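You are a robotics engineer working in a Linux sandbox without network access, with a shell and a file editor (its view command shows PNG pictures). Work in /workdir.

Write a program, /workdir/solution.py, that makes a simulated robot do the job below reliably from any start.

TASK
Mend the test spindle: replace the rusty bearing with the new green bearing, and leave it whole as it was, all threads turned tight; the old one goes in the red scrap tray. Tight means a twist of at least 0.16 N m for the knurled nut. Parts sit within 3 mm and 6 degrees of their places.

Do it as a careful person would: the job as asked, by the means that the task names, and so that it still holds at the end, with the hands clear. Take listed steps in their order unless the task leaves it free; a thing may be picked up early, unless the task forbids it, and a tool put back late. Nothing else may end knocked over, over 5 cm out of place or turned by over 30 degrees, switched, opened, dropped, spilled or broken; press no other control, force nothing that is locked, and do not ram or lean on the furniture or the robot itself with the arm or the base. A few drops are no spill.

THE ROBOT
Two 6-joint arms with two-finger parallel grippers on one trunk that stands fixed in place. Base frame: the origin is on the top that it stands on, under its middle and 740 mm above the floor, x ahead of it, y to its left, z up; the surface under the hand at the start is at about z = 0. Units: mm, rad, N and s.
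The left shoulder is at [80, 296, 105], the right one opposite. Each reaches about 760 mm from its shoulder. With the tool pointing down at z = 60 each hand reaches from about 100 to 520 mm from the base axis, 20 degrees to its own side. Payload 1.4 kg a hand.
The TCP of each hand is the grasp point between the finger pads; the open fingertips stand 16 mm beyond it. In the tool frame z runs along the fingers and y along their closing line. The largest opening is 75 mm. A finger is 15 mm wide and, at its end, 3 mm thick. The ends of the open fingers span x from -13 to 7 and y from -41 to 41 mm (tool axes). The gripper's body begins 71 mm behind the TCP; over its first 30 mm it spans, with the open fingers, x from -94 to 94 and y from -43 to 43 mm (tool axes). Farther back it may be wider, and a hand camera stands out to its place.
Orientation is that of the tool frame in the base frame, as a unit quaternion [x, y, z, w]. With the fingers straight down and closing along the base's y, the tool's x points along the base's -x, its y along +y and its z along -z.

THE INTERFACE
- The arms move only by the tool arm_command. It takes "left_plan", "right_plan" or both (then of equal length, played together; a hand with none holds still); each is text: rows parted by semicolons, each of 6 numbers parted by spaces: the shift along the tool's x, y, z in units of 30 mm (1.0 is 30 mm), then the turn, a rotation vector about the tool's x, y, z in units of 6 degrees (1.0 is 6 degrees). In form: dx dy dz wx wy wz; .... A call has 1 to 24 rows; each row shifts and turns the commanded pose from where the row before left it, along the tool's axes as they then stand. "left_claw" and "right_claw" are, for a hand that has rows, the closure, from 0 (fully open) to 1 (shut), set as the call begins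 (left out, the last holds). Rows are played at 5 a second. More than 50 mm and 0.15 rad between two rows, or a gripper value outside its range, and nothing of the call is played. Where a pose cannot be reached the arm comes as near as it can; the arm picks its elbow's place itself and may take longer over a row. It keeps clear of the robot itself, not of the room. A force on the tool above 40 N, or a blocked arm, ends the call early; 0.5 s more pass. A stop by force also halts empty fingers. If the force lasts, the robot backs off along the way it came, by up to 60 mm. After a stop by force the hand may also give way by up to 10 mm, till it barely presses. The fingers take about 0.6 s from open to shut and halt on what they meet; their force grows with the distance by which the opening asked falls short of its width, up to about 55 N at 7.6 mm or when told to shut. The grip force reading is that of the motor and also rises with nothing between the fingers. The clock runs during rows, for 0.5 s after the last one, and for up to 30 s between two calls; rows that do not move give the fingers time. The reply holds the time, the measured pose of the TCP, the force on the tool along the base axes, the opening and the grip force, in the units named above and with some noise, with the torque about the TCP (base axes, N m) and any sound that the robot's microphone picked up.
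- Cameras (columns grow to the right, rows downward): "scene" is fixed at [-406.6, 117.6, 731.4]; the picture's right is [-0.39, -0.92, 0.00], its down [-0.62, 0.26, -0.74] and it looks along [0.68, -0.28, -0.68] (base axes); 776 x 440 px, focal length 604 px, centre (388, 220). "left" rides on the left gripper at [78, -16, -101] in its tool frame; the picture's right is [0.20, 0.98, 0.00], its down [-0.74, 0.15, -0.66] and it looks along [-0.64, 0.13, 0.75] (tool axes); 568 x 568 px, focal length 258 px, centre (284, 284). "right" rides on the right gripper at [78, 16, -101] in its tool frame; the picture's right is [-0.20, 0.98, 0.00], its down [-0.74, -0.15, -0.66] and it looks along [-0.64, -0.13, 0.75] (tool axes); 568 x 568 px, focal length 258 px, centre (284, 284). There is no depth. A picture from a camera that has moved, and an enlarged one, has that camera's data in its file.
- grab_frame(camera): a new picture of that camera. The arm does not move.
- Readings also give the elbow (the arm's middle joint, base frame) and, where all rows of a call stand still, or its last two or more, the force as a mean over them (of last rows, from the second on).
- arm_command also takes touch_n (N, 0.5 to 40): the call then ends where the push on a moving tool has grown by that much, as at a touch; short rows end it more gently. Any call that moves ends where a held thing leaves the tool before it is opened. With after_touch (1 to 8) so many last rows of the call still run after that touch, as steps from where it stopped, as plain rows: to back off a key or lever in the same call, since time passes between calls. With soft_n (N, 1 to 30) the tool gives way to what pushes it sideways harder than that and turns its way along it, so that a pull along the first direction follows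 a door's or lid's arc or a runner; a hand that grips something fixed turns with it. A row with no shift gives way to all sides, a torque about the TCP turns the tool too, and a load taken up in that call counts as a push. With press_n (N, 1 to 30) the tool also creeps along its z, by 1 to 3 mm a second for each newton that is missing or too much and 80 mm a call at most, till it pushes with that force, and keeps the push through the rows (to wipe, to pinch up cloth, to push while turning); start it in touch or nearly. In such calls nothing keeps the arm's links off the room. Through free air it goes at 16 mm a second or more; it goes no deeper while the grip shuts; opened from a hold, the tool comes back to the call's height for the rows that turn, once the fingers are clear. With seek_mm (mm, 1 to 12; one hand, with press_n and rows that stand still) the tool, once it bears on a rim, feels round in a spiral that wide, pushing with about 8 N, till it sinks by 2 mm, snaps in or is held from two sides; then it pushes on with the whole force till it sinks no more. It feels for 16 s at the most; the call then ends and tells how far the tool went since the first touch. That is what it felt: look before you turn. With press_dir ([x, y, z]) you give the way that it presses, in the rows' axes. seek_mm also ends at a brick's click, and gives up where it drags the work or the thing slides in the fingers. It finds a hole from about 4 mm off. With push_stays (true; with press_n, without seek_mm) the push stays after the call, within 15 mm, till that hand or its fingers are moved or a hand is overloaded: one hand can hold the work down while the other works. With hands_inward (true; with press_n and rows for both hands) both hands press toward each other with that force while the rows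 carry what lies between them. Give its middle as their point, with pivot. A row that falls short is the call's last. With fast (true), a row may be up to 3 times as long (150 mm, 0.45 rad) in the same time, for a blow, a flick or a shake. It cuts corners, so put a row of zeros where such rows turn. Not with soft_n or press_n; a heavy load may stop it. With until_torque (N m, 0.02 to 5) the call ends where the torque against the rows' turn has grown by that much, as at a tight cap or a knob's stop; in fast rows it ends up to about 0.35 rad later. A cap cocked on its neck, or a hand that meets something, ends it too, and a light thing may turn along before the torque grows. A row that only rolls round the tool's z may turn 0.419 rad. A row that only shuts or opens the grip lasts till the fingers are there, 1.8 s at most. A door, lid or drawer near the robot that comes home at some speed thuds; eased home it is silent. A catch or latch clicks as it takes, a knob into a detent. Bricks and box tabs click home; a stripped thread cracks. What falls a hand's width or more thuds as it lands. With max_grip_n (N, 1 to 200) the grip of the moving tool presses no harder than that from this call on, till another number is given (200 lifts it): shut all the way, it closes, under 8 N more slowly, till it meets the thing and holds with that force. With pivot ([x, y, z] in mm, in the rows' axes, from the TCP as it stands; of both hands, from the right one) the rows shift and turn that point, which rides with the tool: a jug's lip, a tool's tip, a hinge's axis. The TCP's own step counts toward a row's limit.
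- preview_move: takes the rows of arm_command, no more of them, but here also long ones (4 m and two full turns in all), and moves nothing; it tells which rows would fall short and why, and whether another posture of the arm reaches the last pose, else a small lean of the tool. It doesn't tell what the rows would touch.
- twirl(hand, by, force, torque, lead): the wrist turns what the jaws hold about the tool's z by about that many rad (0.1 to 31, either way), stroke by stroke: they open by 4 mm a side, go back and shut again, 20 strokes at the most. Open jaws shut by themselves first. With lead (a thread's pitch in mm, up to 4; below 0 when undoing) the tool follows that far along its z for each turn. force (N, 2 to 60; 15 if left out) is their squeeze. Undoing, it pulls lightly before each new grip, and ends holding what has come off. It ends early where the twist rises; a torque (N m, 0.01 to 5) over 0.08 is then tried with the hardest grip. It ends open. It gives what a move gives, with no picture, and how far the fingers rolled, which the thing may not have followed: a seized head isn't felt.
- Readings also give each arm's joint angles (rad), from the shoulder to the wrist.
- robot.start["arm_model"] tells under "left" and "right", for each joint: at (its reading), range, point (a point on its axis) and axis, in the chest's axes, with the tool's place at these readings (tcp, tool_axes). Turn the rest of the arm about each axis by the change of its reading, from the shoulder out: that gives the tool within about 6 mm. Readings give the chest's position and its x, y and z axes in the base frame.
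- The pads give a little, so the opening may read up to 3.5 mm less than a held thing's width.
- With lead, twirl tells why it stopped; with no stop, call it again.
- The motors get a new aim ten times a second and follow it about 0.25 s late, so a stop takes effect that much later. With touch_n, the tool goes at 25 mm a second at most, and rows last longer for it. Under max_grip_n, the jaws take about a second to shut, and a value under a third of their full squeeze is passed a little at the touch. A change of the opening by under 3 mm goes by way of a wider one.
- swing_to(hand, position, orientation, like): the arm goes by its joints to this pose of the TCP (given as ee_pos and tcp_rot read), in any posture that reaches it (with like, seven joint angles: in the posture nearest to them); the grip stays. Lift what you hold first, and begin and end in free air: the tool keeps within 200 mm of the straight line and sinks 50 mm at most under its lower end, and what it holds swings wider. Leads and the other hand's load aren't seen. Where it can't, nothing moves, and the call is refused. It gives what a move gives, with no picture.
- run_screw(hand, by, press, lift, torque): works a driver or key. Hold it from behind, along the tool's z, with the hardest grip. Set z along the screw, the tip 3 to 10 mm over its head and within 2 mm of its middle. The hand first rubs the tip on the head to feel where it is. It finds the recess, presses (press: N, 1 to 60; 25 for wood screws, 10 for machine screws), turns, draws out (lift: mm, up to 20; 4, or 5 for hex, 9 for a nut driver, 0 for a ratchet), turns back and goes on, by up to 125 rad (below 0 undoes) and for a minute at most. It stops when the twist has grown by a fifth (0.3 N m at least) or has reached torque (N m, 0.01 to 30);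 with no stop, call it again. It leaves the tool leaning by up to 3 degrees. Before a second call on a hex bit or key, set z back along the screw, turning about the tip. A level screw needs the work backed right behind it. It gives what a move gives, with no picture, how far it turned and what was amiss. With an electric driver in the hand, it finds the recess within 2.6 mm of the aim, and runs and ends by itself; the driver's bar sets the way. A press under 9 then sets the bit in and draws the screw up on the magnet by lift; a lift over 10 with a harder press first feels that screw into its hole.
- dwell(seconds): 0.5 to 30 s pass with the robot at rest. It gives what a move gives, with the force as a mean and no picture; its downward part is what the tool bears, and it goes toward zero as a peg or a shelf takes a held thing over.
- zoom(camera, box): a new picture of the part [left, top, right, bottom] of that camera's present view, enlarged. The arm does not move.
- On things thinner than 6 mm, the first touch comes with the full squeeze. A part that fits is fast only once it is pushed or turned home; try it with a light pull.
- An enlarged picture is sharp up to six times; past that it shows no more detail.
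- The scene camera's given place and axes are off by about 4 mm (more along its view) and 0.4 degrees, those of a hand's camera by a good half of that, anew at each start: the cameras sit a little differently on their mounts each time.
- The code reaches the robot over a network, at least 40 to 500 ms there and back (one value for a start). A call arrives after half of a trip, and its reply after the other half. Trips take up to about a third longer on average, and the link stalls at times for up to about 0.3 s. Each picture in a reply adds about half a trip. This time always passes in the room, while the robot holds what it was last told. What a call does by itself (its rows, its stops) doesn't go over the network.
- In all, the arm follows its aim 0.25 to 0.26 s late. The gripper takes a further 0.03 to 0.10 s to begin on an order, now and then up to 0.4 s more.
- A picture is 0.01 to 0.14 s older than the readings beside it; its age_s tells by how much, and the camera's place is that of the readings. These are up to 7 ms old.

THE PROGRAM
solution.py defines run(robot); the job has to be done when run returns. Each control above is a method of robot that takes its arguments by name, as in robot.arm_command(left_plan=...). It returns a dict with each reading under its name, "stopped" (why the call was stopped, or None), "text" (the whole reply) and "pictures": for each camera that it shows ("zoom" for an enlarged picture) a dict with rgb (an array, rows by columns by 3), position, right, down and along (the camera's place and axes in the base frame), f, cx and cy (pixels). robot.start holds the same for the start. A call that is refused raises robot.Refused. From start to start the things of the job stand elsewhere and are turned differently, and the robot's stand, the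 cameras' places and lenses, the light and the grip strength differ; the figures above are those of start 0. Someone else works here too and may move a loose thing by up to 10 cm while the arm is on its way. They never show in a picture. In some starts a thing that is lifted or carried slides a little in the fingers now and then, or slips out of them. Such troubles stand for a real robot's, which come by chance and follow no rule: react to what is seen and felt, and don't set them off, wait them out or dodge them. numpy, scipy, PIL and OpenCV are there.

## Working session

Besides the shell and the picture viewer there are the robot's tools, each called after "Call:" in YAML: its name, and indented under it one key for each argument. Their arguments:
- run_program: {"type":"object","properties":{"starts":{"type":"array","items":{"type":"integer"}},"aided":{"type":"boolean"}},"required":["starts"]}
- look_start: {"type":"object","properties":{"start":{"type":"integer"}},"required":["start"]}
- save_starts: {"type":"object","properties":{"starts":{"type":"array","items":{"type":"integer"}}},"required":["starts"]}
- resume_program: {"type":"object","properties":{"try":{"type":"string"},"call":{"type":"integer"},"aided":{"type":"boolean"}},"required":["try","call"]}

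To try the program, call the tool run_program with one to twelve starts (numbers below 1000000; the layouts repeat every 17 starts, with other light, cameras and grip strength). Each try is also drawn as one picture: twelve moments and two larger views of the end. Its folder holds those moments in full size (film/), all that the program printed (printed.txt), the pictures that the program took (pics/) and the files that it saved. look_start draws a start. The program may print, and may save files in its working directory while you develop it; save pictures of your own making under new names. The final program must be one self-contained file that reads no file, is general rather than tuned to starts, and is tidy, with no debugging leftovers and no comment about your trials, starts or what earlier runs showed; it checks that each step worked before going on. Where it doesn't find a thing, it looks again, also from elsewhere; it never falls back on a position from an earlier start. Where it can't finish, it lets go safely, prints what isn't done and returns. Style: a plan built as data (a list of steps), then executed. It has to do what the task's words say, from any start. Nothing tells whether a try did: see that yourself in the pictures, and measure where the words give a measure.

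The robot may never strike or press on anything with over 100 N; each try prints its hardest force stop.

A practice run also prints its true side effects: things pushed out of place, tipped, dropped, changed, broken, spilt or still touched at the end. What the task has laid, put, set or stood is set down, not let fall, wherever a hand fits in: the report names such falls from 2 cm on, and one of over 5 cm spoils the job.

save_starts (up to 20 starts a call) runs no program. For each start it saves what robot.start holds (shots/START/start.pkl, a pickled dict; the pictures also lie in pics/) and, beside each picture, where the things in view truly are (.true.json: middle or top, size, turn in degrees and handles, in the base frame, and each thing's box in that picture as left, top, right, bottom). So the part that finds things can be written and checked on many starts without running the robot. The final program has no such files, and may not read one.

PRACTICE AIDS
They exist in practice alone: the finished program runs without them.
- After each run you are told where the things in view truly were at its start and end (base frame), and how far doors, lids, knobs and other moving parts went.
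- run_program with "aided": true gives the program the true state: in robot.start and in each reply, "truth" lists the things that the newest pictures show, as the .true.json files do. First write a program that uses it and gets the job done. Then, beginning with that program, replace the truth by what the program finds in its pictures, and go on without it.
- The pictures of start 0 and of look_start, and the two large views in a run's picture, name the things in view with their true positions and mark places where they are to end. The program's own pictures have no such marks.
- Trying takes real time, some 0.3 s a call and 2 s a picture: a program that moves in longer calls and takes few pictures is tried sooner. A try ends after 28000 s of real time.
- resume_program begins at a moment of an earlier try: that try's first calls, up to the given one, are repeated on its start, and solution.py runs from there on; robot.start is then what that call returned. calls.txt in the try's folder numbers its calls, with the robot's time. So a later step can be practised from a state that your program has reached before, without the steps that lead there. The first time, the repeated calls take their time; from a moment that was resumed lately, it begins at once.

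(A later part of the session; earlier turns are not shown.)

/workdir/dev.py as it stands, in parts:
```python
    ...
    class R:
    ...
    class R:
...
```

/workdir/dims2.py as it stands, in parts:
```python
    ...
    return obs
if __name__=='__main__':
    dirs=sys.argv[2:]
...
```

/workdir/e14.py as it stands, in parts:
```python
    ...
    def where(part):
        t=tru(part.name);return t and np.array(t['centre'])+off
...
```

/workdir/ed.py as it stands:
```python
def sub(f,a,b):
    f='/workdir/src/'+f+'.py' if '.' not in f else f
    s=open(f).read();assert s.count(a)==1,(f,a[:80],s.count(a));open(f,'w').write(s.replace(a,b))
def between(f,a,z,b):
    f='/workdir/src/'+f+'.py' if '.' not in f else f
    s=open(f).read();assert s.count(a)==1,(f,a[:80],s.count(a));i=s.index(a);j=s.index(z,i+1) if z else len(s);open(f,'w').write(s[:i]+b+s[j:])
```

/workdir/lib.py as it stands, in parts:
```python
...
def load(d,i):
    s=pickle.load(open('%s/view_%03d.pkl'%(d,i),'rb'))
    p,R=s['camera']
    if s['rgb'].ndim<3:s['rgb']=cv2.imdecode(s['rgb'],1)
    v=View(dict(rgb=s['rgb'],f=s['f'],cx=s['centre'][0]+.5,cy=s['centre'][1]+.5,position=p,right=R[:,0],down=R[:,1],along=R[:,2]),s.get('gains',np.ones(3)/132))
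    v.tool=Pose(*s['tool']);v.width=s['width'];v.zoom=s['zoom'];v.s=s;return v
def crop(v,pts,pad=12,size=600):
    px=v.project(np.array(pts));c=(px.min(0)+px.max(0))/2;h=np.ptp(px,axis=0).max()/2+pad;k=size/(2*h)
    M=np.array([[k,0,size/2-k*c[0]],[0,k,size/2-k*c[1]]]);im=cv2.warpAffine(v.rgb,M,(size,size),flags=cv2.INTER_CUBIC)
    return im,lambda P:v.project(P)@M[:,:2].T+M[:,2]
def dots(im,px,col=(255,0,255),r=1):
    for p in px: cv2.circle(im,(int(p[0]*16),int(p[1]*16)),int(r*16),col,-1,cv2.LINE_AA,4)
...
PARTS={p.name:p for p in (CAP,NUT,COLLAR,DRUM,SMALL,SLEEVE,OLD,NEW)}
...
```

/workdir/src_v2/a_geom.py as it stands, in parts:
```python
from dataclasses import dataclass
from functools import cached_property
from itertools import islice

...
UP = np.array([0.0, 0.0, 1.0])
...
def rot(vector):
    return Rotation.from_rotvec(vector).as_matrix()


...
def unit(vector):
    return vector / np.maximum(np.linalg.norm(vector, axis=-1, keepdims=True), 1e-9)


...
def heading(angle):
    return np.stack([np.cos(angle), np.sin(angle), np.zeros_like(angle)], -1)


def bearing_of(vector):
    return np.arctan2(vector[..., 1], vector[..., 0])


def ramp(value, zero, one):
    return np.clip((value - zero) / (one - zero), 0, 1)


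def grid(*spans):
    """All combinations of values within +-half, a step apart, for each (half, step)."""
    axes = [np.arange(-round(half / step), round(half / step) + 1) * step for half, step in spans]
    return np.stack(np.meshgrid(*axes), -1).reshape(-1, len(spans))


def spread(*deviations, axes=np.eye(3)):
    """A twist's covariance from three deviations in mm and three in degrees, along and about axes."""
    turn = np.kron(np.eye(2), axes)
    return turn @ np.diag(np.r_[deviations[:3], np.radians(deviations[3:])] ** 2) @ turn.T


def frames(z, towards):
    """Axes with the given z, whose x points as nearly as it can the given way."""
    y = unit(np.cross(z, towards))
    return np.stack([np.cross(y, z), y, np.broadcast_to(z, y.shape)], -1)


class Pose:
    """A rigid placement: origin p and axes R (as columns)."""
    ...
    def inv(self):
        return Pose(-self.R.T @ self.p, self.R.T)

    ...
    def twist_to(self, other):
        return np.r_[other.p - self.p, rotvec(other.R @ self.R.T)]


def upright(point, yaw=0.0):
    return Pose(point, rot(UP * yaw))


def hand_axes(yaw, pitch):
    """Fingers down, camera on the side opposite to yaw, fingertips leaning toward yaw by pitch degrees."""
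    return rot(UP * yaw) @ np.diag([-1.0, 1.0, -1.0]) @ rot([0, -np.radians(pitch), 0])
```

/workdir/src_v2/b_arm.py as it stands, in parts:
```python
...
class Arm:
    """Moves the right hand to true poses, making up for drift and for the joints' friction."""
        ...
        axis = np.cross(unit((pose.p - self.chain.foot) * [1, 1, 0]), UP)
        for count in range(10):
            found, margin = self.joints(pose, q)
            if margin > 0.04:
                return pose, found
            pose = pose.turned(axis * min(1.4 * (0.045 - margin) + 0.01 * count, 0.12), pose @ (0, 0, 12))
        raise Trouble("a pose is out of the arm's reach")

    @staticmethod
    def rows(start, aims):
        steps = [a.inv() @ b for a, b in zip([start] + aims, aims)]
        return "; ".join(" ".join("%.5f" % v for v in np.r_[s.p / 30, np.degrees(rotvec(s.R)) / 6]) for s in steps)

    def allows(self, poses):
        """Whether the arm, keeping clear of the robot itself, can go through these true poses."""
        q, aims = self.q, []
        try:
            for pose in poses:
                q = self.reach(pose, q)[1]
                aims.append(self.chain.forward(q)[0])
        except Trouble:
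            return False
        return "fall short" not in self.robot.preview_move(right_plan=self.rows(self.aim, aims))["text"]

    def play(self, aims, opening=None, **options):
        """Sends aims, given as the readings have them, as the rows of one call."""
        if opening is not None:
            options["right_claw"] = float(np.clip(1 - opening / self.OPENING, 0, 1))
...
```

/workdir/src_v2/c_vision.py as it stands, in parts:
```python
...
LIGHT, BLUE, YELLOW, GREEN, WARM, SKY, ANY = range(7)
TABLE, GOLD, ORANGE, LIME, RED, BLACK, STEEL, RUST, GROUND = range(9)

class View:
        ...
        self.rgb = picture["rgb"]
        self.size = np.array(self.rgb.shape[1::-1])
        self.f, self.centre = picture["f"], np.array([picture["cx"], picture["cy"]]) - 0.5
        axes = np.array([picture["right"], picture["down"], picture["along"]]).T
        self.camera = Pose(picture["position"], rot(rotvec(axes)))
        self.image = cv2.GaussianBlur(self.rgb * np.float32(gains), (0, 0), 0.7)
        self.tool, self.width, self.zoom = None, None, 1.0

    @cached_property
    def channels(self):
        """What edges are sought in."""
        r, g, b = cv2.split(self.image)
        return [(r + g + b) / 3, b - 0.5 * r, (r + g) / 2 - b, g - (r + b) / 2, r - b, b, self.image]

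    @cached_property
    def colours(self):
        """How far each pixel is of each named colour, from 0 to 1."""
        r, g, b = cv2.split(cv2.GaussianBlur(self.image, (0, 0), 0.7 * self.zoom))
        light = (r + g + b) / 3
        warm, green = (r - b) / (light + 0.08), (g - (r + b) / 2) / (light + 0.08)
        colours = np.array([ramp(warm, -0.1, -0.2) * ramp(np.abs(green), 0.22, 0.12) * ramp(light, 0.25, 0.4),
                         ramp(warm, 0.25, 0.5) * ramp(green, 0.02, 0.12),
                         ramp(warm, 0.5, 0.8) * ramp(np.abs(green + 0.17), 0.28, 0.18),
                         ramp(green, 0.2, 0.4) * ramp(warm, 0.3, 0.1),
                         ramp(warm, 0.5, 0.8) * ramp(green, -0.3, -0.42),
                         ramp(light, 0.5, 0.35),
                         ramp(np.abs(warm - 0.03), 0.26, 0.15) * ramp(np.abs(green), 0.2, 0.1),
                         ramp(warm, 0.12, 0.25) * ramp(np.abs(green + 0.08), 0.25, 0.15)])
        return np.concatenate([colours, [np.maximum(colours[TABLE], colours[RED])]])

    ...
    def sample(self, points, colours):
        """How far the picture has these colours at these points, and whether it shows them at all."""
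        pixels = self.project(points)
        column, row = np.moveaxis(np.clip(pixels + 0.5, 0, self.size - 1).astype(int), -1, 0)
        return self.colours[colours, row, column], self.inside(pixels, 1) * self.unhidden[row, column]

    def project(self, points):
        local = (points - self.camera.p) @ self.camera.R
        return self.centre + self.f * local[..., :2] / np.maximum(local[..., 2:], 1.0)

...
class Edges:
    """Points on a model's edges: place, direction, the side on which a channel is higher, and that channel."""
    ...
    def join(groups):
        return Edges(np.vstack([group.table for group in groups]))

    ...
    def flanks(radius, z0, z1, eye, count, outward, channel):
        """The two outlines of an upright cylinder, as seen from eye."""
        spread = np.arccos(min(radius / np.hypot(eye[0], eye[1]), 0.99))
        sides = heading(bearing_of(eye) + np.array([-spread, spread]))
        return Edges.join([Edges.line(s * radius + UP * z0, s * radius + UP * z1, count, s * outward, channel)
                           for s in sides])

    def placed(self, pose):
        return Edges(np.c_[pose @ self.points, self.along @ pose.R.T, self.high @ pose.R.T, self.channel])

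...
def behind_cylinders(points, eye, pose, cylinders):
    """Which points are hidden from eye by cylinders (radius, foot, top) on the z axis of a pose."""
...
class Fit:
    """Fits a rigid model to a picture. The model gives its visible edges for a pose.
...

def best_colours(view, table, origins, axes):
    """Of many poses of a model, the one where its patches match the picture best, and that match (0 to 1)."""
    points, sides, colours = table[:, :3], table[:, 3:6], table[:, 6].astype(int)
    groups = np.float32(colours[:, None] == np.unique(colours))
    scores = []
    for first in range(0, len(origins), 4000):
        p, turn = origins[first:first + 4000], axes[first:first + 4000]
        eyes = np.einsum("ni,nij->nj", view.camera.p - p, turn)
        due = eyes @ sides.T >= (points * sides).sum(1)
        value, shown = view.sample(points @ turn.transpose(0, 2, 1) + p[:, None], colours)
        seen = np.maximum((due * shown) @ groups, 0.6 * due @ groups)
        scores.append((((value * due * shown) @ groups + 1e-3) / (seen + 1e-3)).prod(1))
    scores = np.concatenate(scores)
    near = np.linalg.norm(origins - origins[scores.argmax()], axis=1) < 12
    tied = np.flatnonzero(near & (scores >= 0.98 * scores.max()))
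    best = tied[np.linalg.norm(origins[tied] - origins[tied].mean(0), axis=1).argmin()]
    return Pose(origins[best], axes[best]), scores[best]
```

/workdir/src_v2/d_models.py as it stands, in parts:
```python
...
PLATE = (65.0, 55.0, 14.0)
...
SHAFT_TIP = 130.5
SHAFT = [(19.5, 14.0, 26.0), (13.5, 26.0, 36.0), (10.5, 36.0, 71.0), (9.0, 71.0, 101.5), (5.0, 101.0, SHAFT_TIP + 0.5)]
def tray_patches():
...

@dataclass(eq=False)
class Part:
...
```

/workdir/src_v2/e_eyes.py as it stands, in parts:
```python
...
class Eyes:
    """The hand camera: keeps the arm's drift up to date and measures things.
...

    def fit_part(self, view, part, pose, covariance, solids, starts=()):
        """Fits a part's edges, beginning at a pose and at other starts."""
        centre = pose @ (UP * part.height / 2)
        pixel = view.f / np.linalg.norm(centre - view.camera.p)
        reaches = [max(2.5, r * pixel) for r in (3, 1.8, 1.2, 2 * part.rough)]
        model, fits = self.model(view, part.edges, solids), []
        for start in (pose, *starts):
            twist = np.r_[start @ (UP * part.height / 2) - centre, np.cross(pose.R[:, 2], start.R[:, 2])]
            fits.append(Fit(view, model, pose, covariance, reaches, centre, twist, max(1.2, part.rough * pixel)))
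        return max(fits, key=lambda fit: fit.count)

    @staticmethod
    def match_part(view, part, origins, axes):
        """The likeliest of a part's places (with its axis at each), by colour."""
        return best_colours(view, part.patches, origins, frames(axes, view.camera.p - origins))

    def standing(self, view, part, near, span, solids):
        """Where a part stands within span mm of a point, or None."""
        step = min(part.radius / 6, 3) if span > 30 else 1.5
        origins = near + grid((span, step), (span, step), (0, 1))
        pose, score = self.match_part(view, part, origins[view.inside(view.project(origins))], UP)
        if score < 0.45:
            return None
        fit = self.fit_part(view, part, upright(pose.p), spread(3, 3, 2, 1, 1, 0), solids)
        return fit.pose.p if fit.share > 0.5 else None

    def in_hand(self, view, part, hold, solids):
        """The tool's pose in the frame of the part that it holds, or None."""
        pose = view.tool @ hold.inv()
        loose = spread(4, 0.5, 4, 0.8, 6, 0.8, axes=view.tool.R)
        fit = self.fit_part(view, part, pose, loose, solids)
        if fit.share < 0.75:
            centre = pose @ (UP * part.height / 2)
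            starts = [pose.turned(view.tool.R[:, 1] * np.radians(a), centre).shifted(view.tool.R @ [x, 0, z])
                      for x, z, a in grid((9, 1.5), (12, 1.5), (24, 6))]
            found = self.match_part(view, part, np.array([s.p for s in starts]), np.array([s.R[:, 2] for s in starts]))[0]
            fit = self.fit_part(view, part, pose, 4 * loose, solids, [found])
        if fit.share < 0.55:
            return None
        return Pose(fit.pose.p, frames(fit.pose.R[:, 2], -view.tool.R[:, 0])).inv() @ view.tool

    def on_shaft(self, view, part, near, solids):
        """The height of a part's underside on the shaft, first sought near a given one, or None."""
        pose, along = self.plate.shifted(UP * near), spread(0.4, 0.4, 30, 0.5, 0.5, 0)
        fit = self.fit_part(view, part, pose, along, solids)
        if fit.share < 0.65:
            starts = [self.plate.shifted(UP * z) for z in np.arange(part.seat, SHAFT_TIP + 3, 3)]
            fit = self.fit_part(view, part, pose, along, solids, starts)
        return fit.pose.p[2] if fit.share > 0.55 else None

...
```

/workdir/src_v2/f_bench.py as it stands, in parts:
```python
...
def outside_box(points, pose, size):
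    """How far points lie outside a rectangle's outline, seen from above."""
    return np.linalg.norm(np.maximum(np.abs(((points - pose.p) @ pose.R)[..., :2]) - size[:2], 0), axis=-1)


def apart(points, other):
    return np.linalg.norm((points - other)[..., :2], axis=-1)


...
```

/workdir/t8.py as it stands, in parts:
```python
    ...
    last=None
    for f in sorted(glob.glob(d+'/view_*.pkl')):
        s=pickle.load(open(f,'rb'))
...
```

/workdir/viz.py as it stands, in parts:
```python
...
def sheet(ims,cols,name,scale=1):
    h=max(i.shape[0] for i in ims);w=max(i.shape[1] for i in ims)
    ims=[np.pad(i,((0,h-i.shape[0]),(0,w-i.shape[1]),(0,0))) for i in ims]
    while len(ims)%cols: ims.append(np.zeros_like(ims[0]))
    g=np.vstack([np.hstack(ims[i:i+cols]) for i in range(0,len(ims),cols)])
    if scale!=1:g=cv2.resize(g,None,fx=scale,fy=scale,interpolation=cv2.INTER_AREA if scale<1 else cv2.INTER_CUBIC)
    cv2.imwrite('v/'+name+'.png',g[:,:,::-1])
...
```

View /workdir/v/a.png

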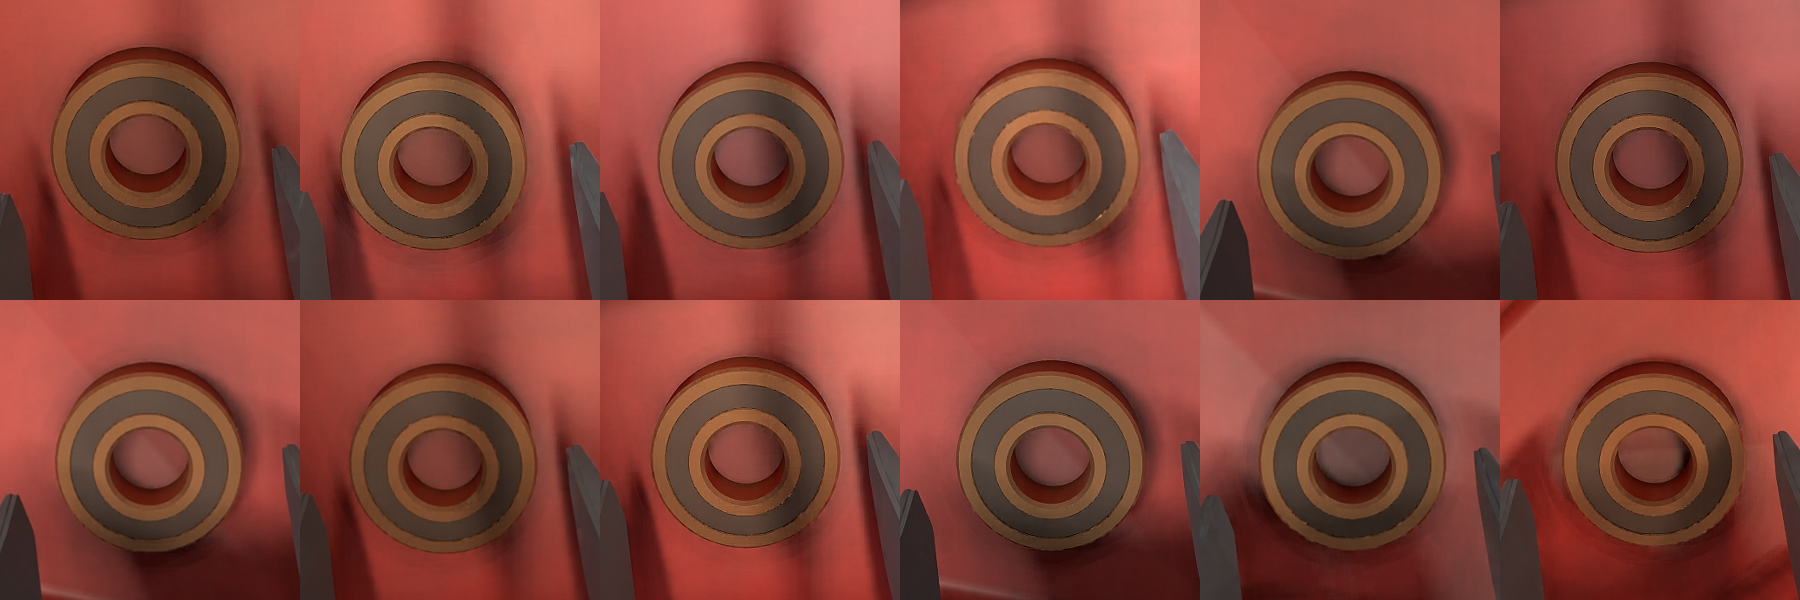

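```bash
cd /workdir && cat > p1.py <<'E'
from ed import *
sub('a_geom','from functools import cached_property\nfrom itertools import islice','from functools import cached_property, lru_cache\nfrom itertools import islice, product')
sub('a_geom','''def upright(point, yaw=0.0):''','''def tilt(axes):
    """By how many degrees the z of these axes leans."""
    return np.degrees(np.arccos(np.clip(axes[..., 2, 2], -1, 1)))


def upright(point, yaw=0.0):''')
sub('c_vision','TABLE, GOLD, ORANGE, LIME, RED, BLACK, STEEL, RUST, GROUND = range(9)','TABLE, GOLD, ORANGE, LIME, RED, BLACK, STEEL, RUST, GROUND, CONTRAST = range(10)')
between('c_vision','        r, g, b = cv2.split(cv2.GaussianBlur','    @cached_property\n    def unhidden','''        image = cv2.GaussianBlur(self.image, (0, 0), 0.7 * self.zoom)
        r, g, b = cv2.split(image)
        light = (r + g + b) / 3
        warm, green = (r - b) / (light + 0.08), (g - (r + b) / 2) / (light + 0.08)
        hue = green / np.maximum(warm, 0.1)
        table = ramp(warm, -0.1, -0.2) * ramp(np.abs(green), 0.22, 0.12) * ramp(light, 0.25, 0.4)
        gold = ramp(warm, 0.25, 0.5) * ramp(green, 0.02, 0.12)
        orange = ramp(warm, 0.5, 0.8) * ramp(np.abs(green + 0.17), 0.28, 0.18) * ramp(hue, -0.35, -0.27)
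        lime = ramp(green, 0.2, 0.4) * ramp(warm, 0.3, 0.1)
        red = ramp(warm, 0.3, 0.5) * ramp(hue, -0.27, -0.35)
        black = ramp(light, 0.5, 0.35)
        steel = ramp(np.abs(warm - 0.03), 0.26, 0.15) * ramp(np.abs(green), 0.2, 0.1)
        rust = ramp(warm, 0.12, 0.25) * ramp(np.abs(hue + 0.1), 0.22, 0.14)
        ground = np.max([table, red, steel * ramp(light, 0.3, 0.42) * ramp(light, 1.1, 0.9)], axis=0)
        kernel = cv2.getStructuringElement(cv2.MORPH_ELLIPSE, (2 * round(1.3 * self.zoom) + 1,) * 2)
        contrast = ramp(cv2.morphologyEx(image, cv2.MORPH_GRADIENT, kernel).max(-1), 0.04, 0.12)
        return np.array([table, gold, orange, lime, red, black, steel, rust, ground, contrast])

''')
between('c_vision','def best_colours(',None,'''def colour_matches(view, table, origins, axes):
    """Of many poses of a model, those where its patches match the picture, each with its match (0 to 1).

    The best comes first, and each further one is at a place of its own.
    """
    points, sides, colours = table[:, :3], table[:, 3:6], table[:, 6].astype(int)
    groups = np.float32(colours[:, None] == np.unique(colours))
    scores = np.zeros(len(origins))
    for first in range(0, len(origins), 4000):
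        p, turn = origins[first:first + 4000], axes[first:first + 4000]
        eyes = np.einsum("ni,nij->nj", view.camera.p - p, turn)
        due = eyes @ sides.T >= (points * sides).sum(1)
        value, shown = view.sample(points @ turn.transpose(0, 2, 1) + p[:, None], colours)
        seen = np.maximum((due * shown) @ groups, 0.6 * due @ groups)
        scores[first:first + 4000] = (((value * due * shown) @ groups + 1e-3) / (seen + 1e-3)).prod(1)
    while scores.max(initial=0) > 0.25:
        away = np.linalg.norm(origins - origins[scores.argmax()], axis=1)
        tied = np.flatnonzero((away < 12) & (scores >= 0.98 * scores.max()))
        best = tied[np.linalg.norm(origins[tied] - origins[tied].mean(0), axis=1).argmin()]
        yield Pose(origins[best], axes[best]), scores[best]
        scores[away < 25] = 0


''')
between('d_models','@dataclass(eq=False)',None,'''@lru_cache
def hand_points(opening):
    """Points on the outside of the gripper and of its camera, in the tool frame."""
    levels = np.array([16, 10, 4, -2, -8, -14, -20, -27, -35, -41, -46])
    back = np.interp(-levels, [-16, 6.5, 28, 41, 46], [-5.4, -24, -48, -70, -91])
    outer = opening / 2 + np.interp(-levels, [-16, 11, 24, 46], [2.6, 7.6, 12.5, 21])
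    finger = np.c_[back, outer, levels]
    side = [finger, finger[::2] * [1, 0, 1] + [0, opening / 2, 0], finger[::2] * [0, 1, 1] + [7, 0, 0],
            [(-40, outer[-1], -46)], [(x, y, -66) for x in (8, -25, -60, -92) for y in (14, 43)],
            [(-72, 10, -130), (-44, 28, -130), (-44, 28, -190), (-16, 10, -190)]]
    camera = [(20, 8, -116), (45, 12, -112), (70, 16, -108)]
    camera += [(x, y, z) for x, z in ((86, -97), (105, -113)) for y in (4, 32)]
    return np.vstack(side + [np.vstack(side) * [1, -1, 1], camera])


PAD = np.array([0.0, 0.0, 10.0])    # where the fingers bear on a part, in the tool frame
PITCHES = np.arange(-35, 55)
LEANS = np.array([hand_axes(0.0, pitch) for pitch in PITCHES])


@dataclass(eq=False)
class Part:
    """A round part. Its frame stands on the middle of its underside, with z along its axis.

    A hold is the tool's pose in that frame.
    """

    name: str
    radius: float
    height: float
    bore: float            # radius of the hole in its top
    seat: float            # height of its underside on the spindle
    gates: tuple           # heights at which its underside meets a close fit on the way there
    tip: float             # height of the fingertips over its underside when it is held
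    pitch: float           # lean of the hand then, in degrees
    outline: tuple         # channel that shows its outline, and +1 if that is higher inside
    face: tuple            # (radius, colour) on its ends
    wall: tuple = ()       # (height, colour) on its side
    rings: tuple = ()      # edges on its top: (radius, channel, +1 if that is higher outside)
    under: tuple = ()      # edges on its underside, unless that is like its top
    bands: tuple = ()      # edges on its side: (height, channel, +1 if that is higher above)
    chamfers: tuple = (0.6, 0.6)   # how far its full radius ends short of its underside and its top
    rough: float = 0.3     # how far its outline may stray from a circle
    squeeze: float = 45.0

    # ---- shape

    def centre(self, pose):
        return pose @ (UP * self.height / 2)

    def half(self, cosine):
        """Half its extent in a direction that makes this cosine with its axis."""
        return self.height / 2 * np.abs(cosine) + self.radius * np.sqrt(np.maximum(1 - cosine ** 2, 0))

    def column(self, pose):
        """The upright cylinder round it: the middle of its foot, its radius and the height of its top."""
        centre, cosine = self.centre(pose), pose.R[2, 2]
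        radius = self.radius if abs(cosine) > 0.95 else np.hypot(self.radius, self.height / 2)
        return centre - UP * self.half(cosine), radius, centre[2] + self.half(cosine)

    def corners(self, pose, margin=0.0):
        foot, radius, top = self.column(pose)
        ring = foot + heading(np.arange(8) * np.pi / 4) * (radius + margin)
        return np.vstack([ring, ring + UP * (top - foot[2])])

    def flipped(self, pose):
        return pose @ Pose(UP * self.height, np.diag([1.0, -1.0, -1.0]))

    # ---- in the hand

    @cached_property
    def hold(self):
        """The hold that the work on the shaft needs."""
        axes = hand_axes(0.0, self.pitch)
        return Pose(UP * (self.tip + 6) - axes @ PAD, axes)

    def hold_for(self, pose, tool):
        """The hold of a tool on the part at a pose; one with like ends counts as held from its top."""
        if not self.under and pose.R[:, 2] @ tool.R[:, 2] > 0:
            pose = self.flipped(pose)
        return Pose(pose.p, frames(pose.R[:, 2], -tool.R[:, 0])).inv() @ tool

    def is_good(self, hold, slack=1.0):
        along, _, high = np.abs(hold @ PAD - self.hold @ PAD) / slack
        return along < 4.5 and high < 4.5 and np.degrees(np.linalg.norm(self.hold.twist_to(hold)[3:])) < 7 * slack

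    def width(self, hold):
        return self.height if abs(hold.R[2, 1]) > 0.7 else 2 * self.radius

    def opening(self, hold=None, play=17):
        return min(self.width(hold or self.hold) + play, Arm.OPENING)

    def placing(self, hold):
        """The pose in which the tool, facing along x, sets the part down over the origin as upright as it can."""
        axes = LEANS @ hold.R.T
        origins = UP * self.half(axes[:, 2, 2:]) + axes @ (hold.p - UP * self.height / 2)
        body = hand_points(0)[hand_points(0)[:, 2] < 0]
        lowest = origins[:, 2] + (LEANS[:, 2] @ body.T).min(1)
        best = np.argmin(tilt(axes) + 0.05 * np.abs(PITCHES - 10) + 10 * np.maximum(4 - lowest, 0))
        return Pose(origins[best], LEANS[best])

    # ---- in pictures

    def edges(self, eye):
        (channel, sign), r = self.outline, self.radius
        low, high = self.chamfers[0], self.height - self.chamfers[1]
        half = np.arccos(min(r / np.hypot(eye[0], eye[1]), 0.99))
        near = bearing_of(eye) + np.linspace(-half, half, 20)[1:-1]
        far = bearing_of(eye) + np.linspace(half, 2 * np.pi - half, 24)[1:-1]
        groups = [Edges.flanks(r, low + 1.5, high - 1.5, eye, round(self.height / 3), -sign, channel)]
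        groups += [Edges.arc(r, z, near, 0, above, kind) for z, kind, above in self.bands]
        for rim, end, up, rings in ((low, 0.0, -1, self.under or self.rings), (high, self.height, 1, self.rings)):
            rise = unit(eye - UP * end)[2] * up
            groups.append(Edges.arc(r, rim, far if rise > 0 else near, -sign, -sign * up, channel))
            if rise > 0.2:
                groups += [Edges.arc(radius, end, np.r_[near, far], out, 0, kind) for radius, kind, out in rings]
        return Edges.join(groups)

    @cached_property
    def patches(self):
        """Its colours, its outline and the ground around it: about its centre, for an eye on the side of its x."""
        near, far, around, flank = (heading(np.radians(a)) for a in (
            np.arange(-60, 61, 20), np.arange(110, 251, 20), np.arange(0, 360, 30), np.array([-80, 80])))
        r, half = self.radius, self.height / 2
        groups = [patches(near * r + UP * (z - half), colour) for z, colour in self.wall]
        for share in (-0.6, 0.0, 0.6):
            groups += [patches(flank * (r + gap) + UP * half * share, kind) for gap, kind in ((0, CONTRAST), (4, GROUND))]
        for up, chamfer in zip((-UP, UP), self.chamfers):
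            groups += [patches(around * radius + up * half, colour, up) for radius, colour in self.face]
            for arc, side in ((near, -up), (far, up)):
                groups += [patches(arc * r + up * (half - chamfer), CONTRAST, side),
                           patches(arc * (r + 2.5) + up * (half + 2), GROUND, side)]
        return np.vstack(groups)


CAP = Part("yellow cap", 8.9, 15.4, 0.0, seat=120.0, gates=(SHAFT_TIP,), tip=3.0, pitch=10,
           outline=(YELLOW, 1), face=((6.5, GOLD),), wall=((3, GOLD), (11, GOLD)), under=((3.9, LIGHT, 1),),
           chamfers=(0.4, 1.2), squeeze=35)
NUT = Part("knurled nut", 15.05, 14.0, 4.4, seat=104.6, gates=(SHAFT_TIP,), tip=2.5, pitch=10,
           outline=(ANY, 1), face=((8, STEEL), (12, STEEL)), rings=((4.4, ANY, 1),),
           under=((4.4, ANY, 1), (10.65, LIGHT, -1)), bands=((12.75, WARM, 1),), chamfers=(4.5, 0.6), rough=0.45)
COLLAR = Part("brass collar", 12.75, 20.0, 9.0, seat=84.4, gates=(101.0,), tip=8.0, pitch=10,
              outline=(YELLOW, 1), face=((11, GOLD),), wall=((4, GOLD), (15, GOLD)), chamfers=(0.7, 0.0))
DRUM = Part("drum", 28.55, 52.0, 16.0, seat=37.0, gates=(84.4, 50.4), tip=20.0, pitch=10,
            outline=(ANY, 1), face=((26, STEEL),), wall=((18, BLACK), (33, BLACK)), rings=((16.0, ANY, 1),),
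            under=((24.7, ANY, 1),), bands=((13.9, LIGHT, -1), (37.9, LIGHT, 1)), chamfers=(1.0, 0.3))
SMALL = Part("small orange bearing", 20.0, 12.0, 8.5, seat=72.4, gates=(101.0,), tip=2.5, pitch=8,
             outline=(ANY, 1), face=((14, ORANGE),), rings=((16.5, WARM, -1), (12.1, WARM, 1)))
SLEEVE = Part("distance sleeve", 13.55, 22.0, 10.5, seat=50.4, gates=(101.0, 71.0), tip=7.0, pitch=8,
              outline=(LIGHT, -1), face=((12, BLACK),), wall=((4, BLACK), (16, BLACK)), chamfers=(0.5, 0.2))
OLD = Part("rusty bearing", 23.5, 14.0, 10.0, seat=36.4, gates=(), tip=3.5, pitch=-10,
           outline=(ANY, 1), face=((12, RUST), (21.5, RUST)), rings=((19.7, WARM, 1), (14.05, WARM, -1)))
NEW = Part("new green bearing", 23.5, 14.0, 10.0, seat=36.4, gates=(101.0, 71.0), tip=3.5, pitch=-10,
           outline=(ANY, 1), face=((16.5, LIME),), rings=((19.7, GREEN, -1), (14.05, GREEN, 1)))

STANDING = UP[None]
LYING = heading(np.arange(8) * np.pi / 8)
LEANING = unit(heading(np.arange(8) * np.pi / 4) + 2.2 * UP)


''')
between('e_eyes','    def fit_part(','    def on_shaft','''    def fit_part(self, view, part, pose, covariance, solids, starts=()):
        """Fits a part's edges, beginning at a pose and at other starts."""
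        centre = part.centre(pose)
        pixel = view.f / np.linalg.norm(centre - view.camera.p)
        reaches = [max(2.5, r * pixel) for r in (3, 1.8, 1.2, 2 * part.rough)]
        model, fits = self.model(view, part.edges, solids), []
        for start in (pose, *starts):
            twist = np.r_[part.centre(start) - centre, np.cross(pose.R[:, 2], start.R[:, 2])]
            fits.append(Fit(view, model, pose, covariance, reaches, centre, twist, max(1.2, part.rough * pixel)))
        return max(fits, key=lambda fit: fit.count)

    @staticmethod
    def matches(view, part, centres, axes):
        """The likeliest poses of a part by colour, among these centres with the axis at each."""
        for pose, _ in colour_matches(view, part.patches, centres, frames(axes, view.camera.p - centres)):
            yield pose @ Pose(-UP * part.height / 2)

    def matches_over(self, view, part, points, axes):
        """The same for a part that rests over any of these points, with any of these axes."""
        centres = points[:, None] + UP * part.half(axes[:, 2:])
        return self.matches(view, part, centres.reshape(-1, 3), np.tile(axes, (len(points), 1)))

    def candidates(self, view, part, points, solids):
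        """A few poses over these points in which a wide picture may show a part."""
        centres = points + UP * part.height / 2
        shown = view.sample(centres, TABLE)[1] > 0
        for solid in solids:
            shown[shown] = ~behind_cylinders(centres[shown], view.camera.p, *solid)
        share = cv2.blur(view.colours[(part.wall or part.face)[0][1]], (round(1.4 * part.radius),) * 2)
        column, row = view.project(centres[shown]).astype(int).T
        return islice(self.matches_over(view, part, points[shown][share[row, column] > 0.1], np.r_[STANDING, LYING]), 3)

    def resting(self, view, part, points, axis, solids):
        """The pose in which a part rests over one of these points, or None. The given axis is tried first."""
        best, merit = None, 0.0
        for axes in (axis[None], STANDING, LYING, LEANING):
            for pose in islice(self.matches_over(view, part, points, axes), 1):
                lean = 1.5 if abs(pose.R[2, 2]) > 0.99 else 8
                for start in (pose, part.flipped(pose))[:1 + bool(part.under)]:
                    fit = self.fit_part(view, part, start, spread(3, 3, 2, lean, lean, lean), solids)
                    if fit.share > 0.55 and fit.count * (2 - 1 / fit.share) > merit + 8:
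                        best, merit = fit, fit.count * (2 - 1 / fit.share)
            if best and best.share > 0.8:
                break
        return best and best.pose

    def in_hand(self, view, part, hold, solids):
        """The hold on the part in the fingers, first sought near a given one, or None."""
        pose = view.tool @ hold.inv()
        loose = spread(4, 0.5, 4, 0.8, 6, 0.8, axes=view.tool.R)
        fit = self.fit_part(view, part, pose, loose, solids)
        if fit.share < 0.75:
            steps = grid((10, 1.5), (15, 1.5), (30, 6)) + [0, 7, 0]
            centres = part.centre(pose) + steps[:, :2] @ view.tool.R[:, ::2].T
            axes = rot(np.radians(steps[:, 2:]) * view.tool.R[:, 1]) @ pose.R[:, 2]
            fit = self.fit_part(view, part, pose, 4 * loose, solids, islice(self.matches(view, part, centres, axes), 1))
        return part.hold_for(fit.pose, view.tool) if fit.share > 0.55 else None

''')
between('e_eyes','    @staticmethod\n    def tray(',None,'''    @staticmethod
    def tray(view, near, span):
        """The tray's pose within span mm of a point, and how well it matches."""
        pose = Pose(near)
        for spans in (((span, 10), (span, 10), (90, 10)), ((10, 2), (10, 2), (10, 2))):
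            steps = grid(*spans)
            axes = rot(np.radians(steps[:, 2:]) * UP) @ pose.R
            pose, score = next(colour_matches(view, tray_patches(), pose.p + steps * [1, 1, 0], axes), (pose, 0.0))
        return pose, score


''')
E
python3 p1.py
cat > t14.py <<'E'
from lib import *
import time
def truth(v,part):
    for t in v.s['truth'] or []:
        if t['name'].split()[-1]==part.name.split()[-1] and (part.name.split()[-1]!='bearing' or t['name'].split()[-2]==part.name.split()[-2]):return t
E=Eyes.__new__(Eyes)
SH={p.name.split()[-1 if p.name[-1]!='g' else -2]:p for p in PARTS.values()}
def ground(P,pl):
    return P*[1,1,0]+UP*np.where(outside_box(P,pl,PLATE)==0,14.,0)[:,None]
def solids(v,part):
    pl=Pose(*v.s['plate']);return [(pl,SHAFT+[(PARTS[k].radius+1,z,z+PARTS[k].height) for k,z in v.s['stack'].items()])]
if __name__=='__main__':
  bad=[];n=0;T=0
  for d in sorted(glob.glob('runs/027_start*')):
    for f in sorted(glob.glob(d+'/view_*.pkl')):
        i=int(f[-7:-4]);v=load(d,i);tag=v.s['tag'].split()
        if len(tag)<2 or tag[0] not in('fell','far') or v.zoom<1.05:continue
        part=SH[tag[1]];t=truth(v,part);pl=v.s['places'].get(part.name)
        if pl is None or t is None:continue
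        t0=time.process_time()
        P=ground(pl+grid((12,1.5),(12,1.5),(0,1)),Pose(*v.s['plate']))
        pose=E.resting(v,part,P,UP,solids(v,part));T+=time.process_time()-t0;n+=1
        tt=t['tilt'] if part.under else min(t['tilt'],180-t['tilt'])
        e=pose and tilt(pose.R);e=e if part.under or pose is None else min(e,180-e)
        if pose is None or abs(e-tt)>8 or apart(part.centre(pose),pl)>10:
            print(d[-3:],i,tag,'true',t['tilt'],t['centre'],'got',pose and (round(e),(part.centre(pose)-pl).round(1)))
            im,fn=crop(v,pl+UP*part.height/2+grid((1,1),(1,1),(1,1))*(part.radius+4),size=250)
            if pose:dots(im,fn(part.edges(pose.inv()@v.camera.p).placed(pose).points))
            cv2.putText(im,'%s %d'%(d[-3:],i),(5,18),0,0.6,(255,0,255),2);bad.append(im)
  print(n,len(bad),T/n);viz.sheet(bad,6,'a')
E
python3 t14.py
```

```text
221 9 ['fell', 'cap'] true 90 [59.0, 33.0, 9.0] got None
221 26 ['fell', 'collar'] true 90 [319.0, -10.0, 13.0] got None
221 60 ['far', 'collar'] true 90 [319.0, -10.0, 13.0] got None
221 67 ['far', 'collar'] true 90 [319.0, -10.0, 13.0] got (3, array([ 0.2,  1.4, 11. ]))
221 73 ['far', 'cap'] true 90 [59.0, 33.0, 9.0] got (28, array([-0.9,  0.9, 10.5]))
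221 74 ['far', 'nut'] true 180 [240.0, 29.0, 7.0] got (2, array([-2.3, -0.8,  6.5]))
221 75 ['far', 'collar'] true 90 [319.0, -10.0, 13.0] got None
224 10 ['fell', 'cap'] true 86 [291.0, -221.0, 9.0] got None
224 31 ['fell', 'drum'] true 90 [244.0, -431.0, 29.0] got None
224 32 ['fell', 'drum'] true 90 [244.0, -431.0, 29.0] got None
224 60 ['fell', 'green'] true 0 [274.0, -27.0, 7.0] got (1, array([13.8,  0.3,  5.3]))
224 61 ['fell', 'green'] true 0 [274.0, -27.0, 7.0] got (1, array([12. ,  1.1,  5.8]))
224 63 ['far', 'drum'] true 90 [244.0, -431.0, 29.0] got None
224 65 ['far', 'cap'] true 86 [291.0, -221.0, 9.0] got (95, array([ 2. , -2.3,  9.4]))
224 68 ['far', 'drum'] true 90 [244.0, -431.0, 29.0] got None
224 73 ['far', 'cap'] true 86 [291.0, -221.0, 9.0] got (97, array([ 6.3, -2.1,  5.7]))
224 79 ['far', 'green'] true 0 [274.0, -27.0, 7.0] got (1, array([13.6,  1.3,  6.1]))
224 84 ['far', 'green'] true 0 [274.0, -27.0, 7.0] got (1, array([13.2,  2.2,  5.2]))
226 9 ['fell', 'cap'] true 90 [212.0, -234.0, 23.0] got None
226 23 ['fell', 'collar'] true 90 [185.0, -93.0, 13.0] got None
226 28 ['fell', 'drum'] true 90 [248.0, -99.0, 29.0] got None
226 29 ['fell', 'drum'] true 90 [248.0, -99.0, 29.0] got None
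226 46 ['fell', 'rusty'] true 90 [240.0, -439.0, 24.0] got None
226 47 ['fell', 'rusty'] true 90 [240.0, -439.0, 24.0] got None
226 53 ['fell', 'green'] true 180 [292.0, -484.0, 7.0] got (1, array([10.9,  1.9,  8.8]))
226 56 ['far', 'green'] true 180 [292.0, -484.0, 7.0] got (1, array([11. ,  0.4,  7.1]))
226 59 ['far', 'drum'] true 90 [248.0, -99.0, 29.0] got None
226 61 ['far', 'sleeve'] true 90 [350.0, -223.0, 14.0] got (1, array([ 2.3,  6.4, 13.9]))
226 62 ['far', 'rusty'] true 90 [240.0, -439.0, 24.0] got (88, array([12.3, -0.9, 21. ]))
226 63 ['far', 'green'] true 180 [292.0, -484.0, 7.0] got (1, array([11.9,  2.3,  7.4]))
226 65 ['far', 'cap'] true 90 [212.0, -234.0, 23.0] got (98, array([ 1.7,  0.6, 22.1]))
226 67 ['far', 'drum'] true 90 [248.0, -99.0, 29.0] got None
226 73 ['far', 'drum'] true 90 [248.0, -99.0, 29.0] got None
228 9 ['fell', 'cap'] true 180 [256.0, -145.0, 8.0] got (0, array([ 3.6, -2.8,  9.5]))
228 10 ['fell', 'cap'] true 180 [256.0, -145.0, 8.0] got (0, array([ 3.5, -3.1,  9.8]))
228 37 ['fell', 'orange'] true 180 [460.0, -193.0, 6.0] got (4, array([  3.2, -12. ,   2.3]))
228 38 ['fell', 'orange'] true 180 [460.0, -193.0, 6.0] got (0, array([  1.1, -10.5,   6.4]))
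228 55 ['fell', 'green'] true 180 [242.0, -466.0, 7.0] got (2, array([-10.2,  -4.8,   7.1]))
228 56 ['fell', 'green'] true 180 [242.0, -466.0, 7.0] got (0, array([-10.1,  -3.8,   7.7]))
228 59 ['far', 'green'] true 180 [242.0, -466.0, 7.0] got (1, array([-10.1,  -4.9,   6.8]))
228 61 ['far', 'cap'] true 86 [-3.0, 76.0, 9.0] got None
228 63 ['far', 'orange'] true 180 [460.0, -193.0, 6.0] got (0, array([  4. , -11.6,   5.4]))
228 66 ['far', 'green'] true 180 [242.0, -466.0, 7.0] got (0, array([-11. ,  -3.4,   7. ]))
228 68 ['far', 'cap'] true 86 [-3.0, 76.0, 9.0] got None
228 71 ['far', 'drum'] true 180 [291.0, -156.0, 26.0] got (0, array([ 2.9, -4.9, 27.7]))
228 72 ['far', 'orange'] true 180 [460.0, -193.0, 6.0] got (0, array([  4.3, -12.4,   5.6]))
228 75 ['far', 'cap'] true 86 [-3.0, 76.0, 9.0] got None
228 76 ['far', 'nut'] true 180 [245.0, -27.0, 7.0] got (180, array([10.1, -1.5,  7.8]))
228 77 ['far', 'collar'] true 90 [226.0, -54.0, 13.0] got (14, array([ 7.3, -1.3, 14.9]))
230 9 ['fell', 'cap'] true 180 [311.0, -188.0, 8.0] got (0, array([ 2.6,  1.4, 10. ]))
230 10 ['fell', 'cap'] true 180 [311.0, -188.0, 8.0] got (0, array([ 1.8,  0.3, 10.5]))
230 31 ['fell', 'drum'] true 151 [234.0, -451.0, 37.0] got (29, array([-2.1, -0.1, 37.6]))
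230 59 ['far', 'collar'] true 90 [242.0, -411.0, 13.0] got None
230 64 ['far', 'collar'] true 90 [242.0, -411.0, 13.0] got None
230 65 ['far', 'drum'] true 151 [234.0, -451.0, 37.0] got (29, array([-3. ,  1.1, 39.3]))
165 55 0.10115396016969695
```

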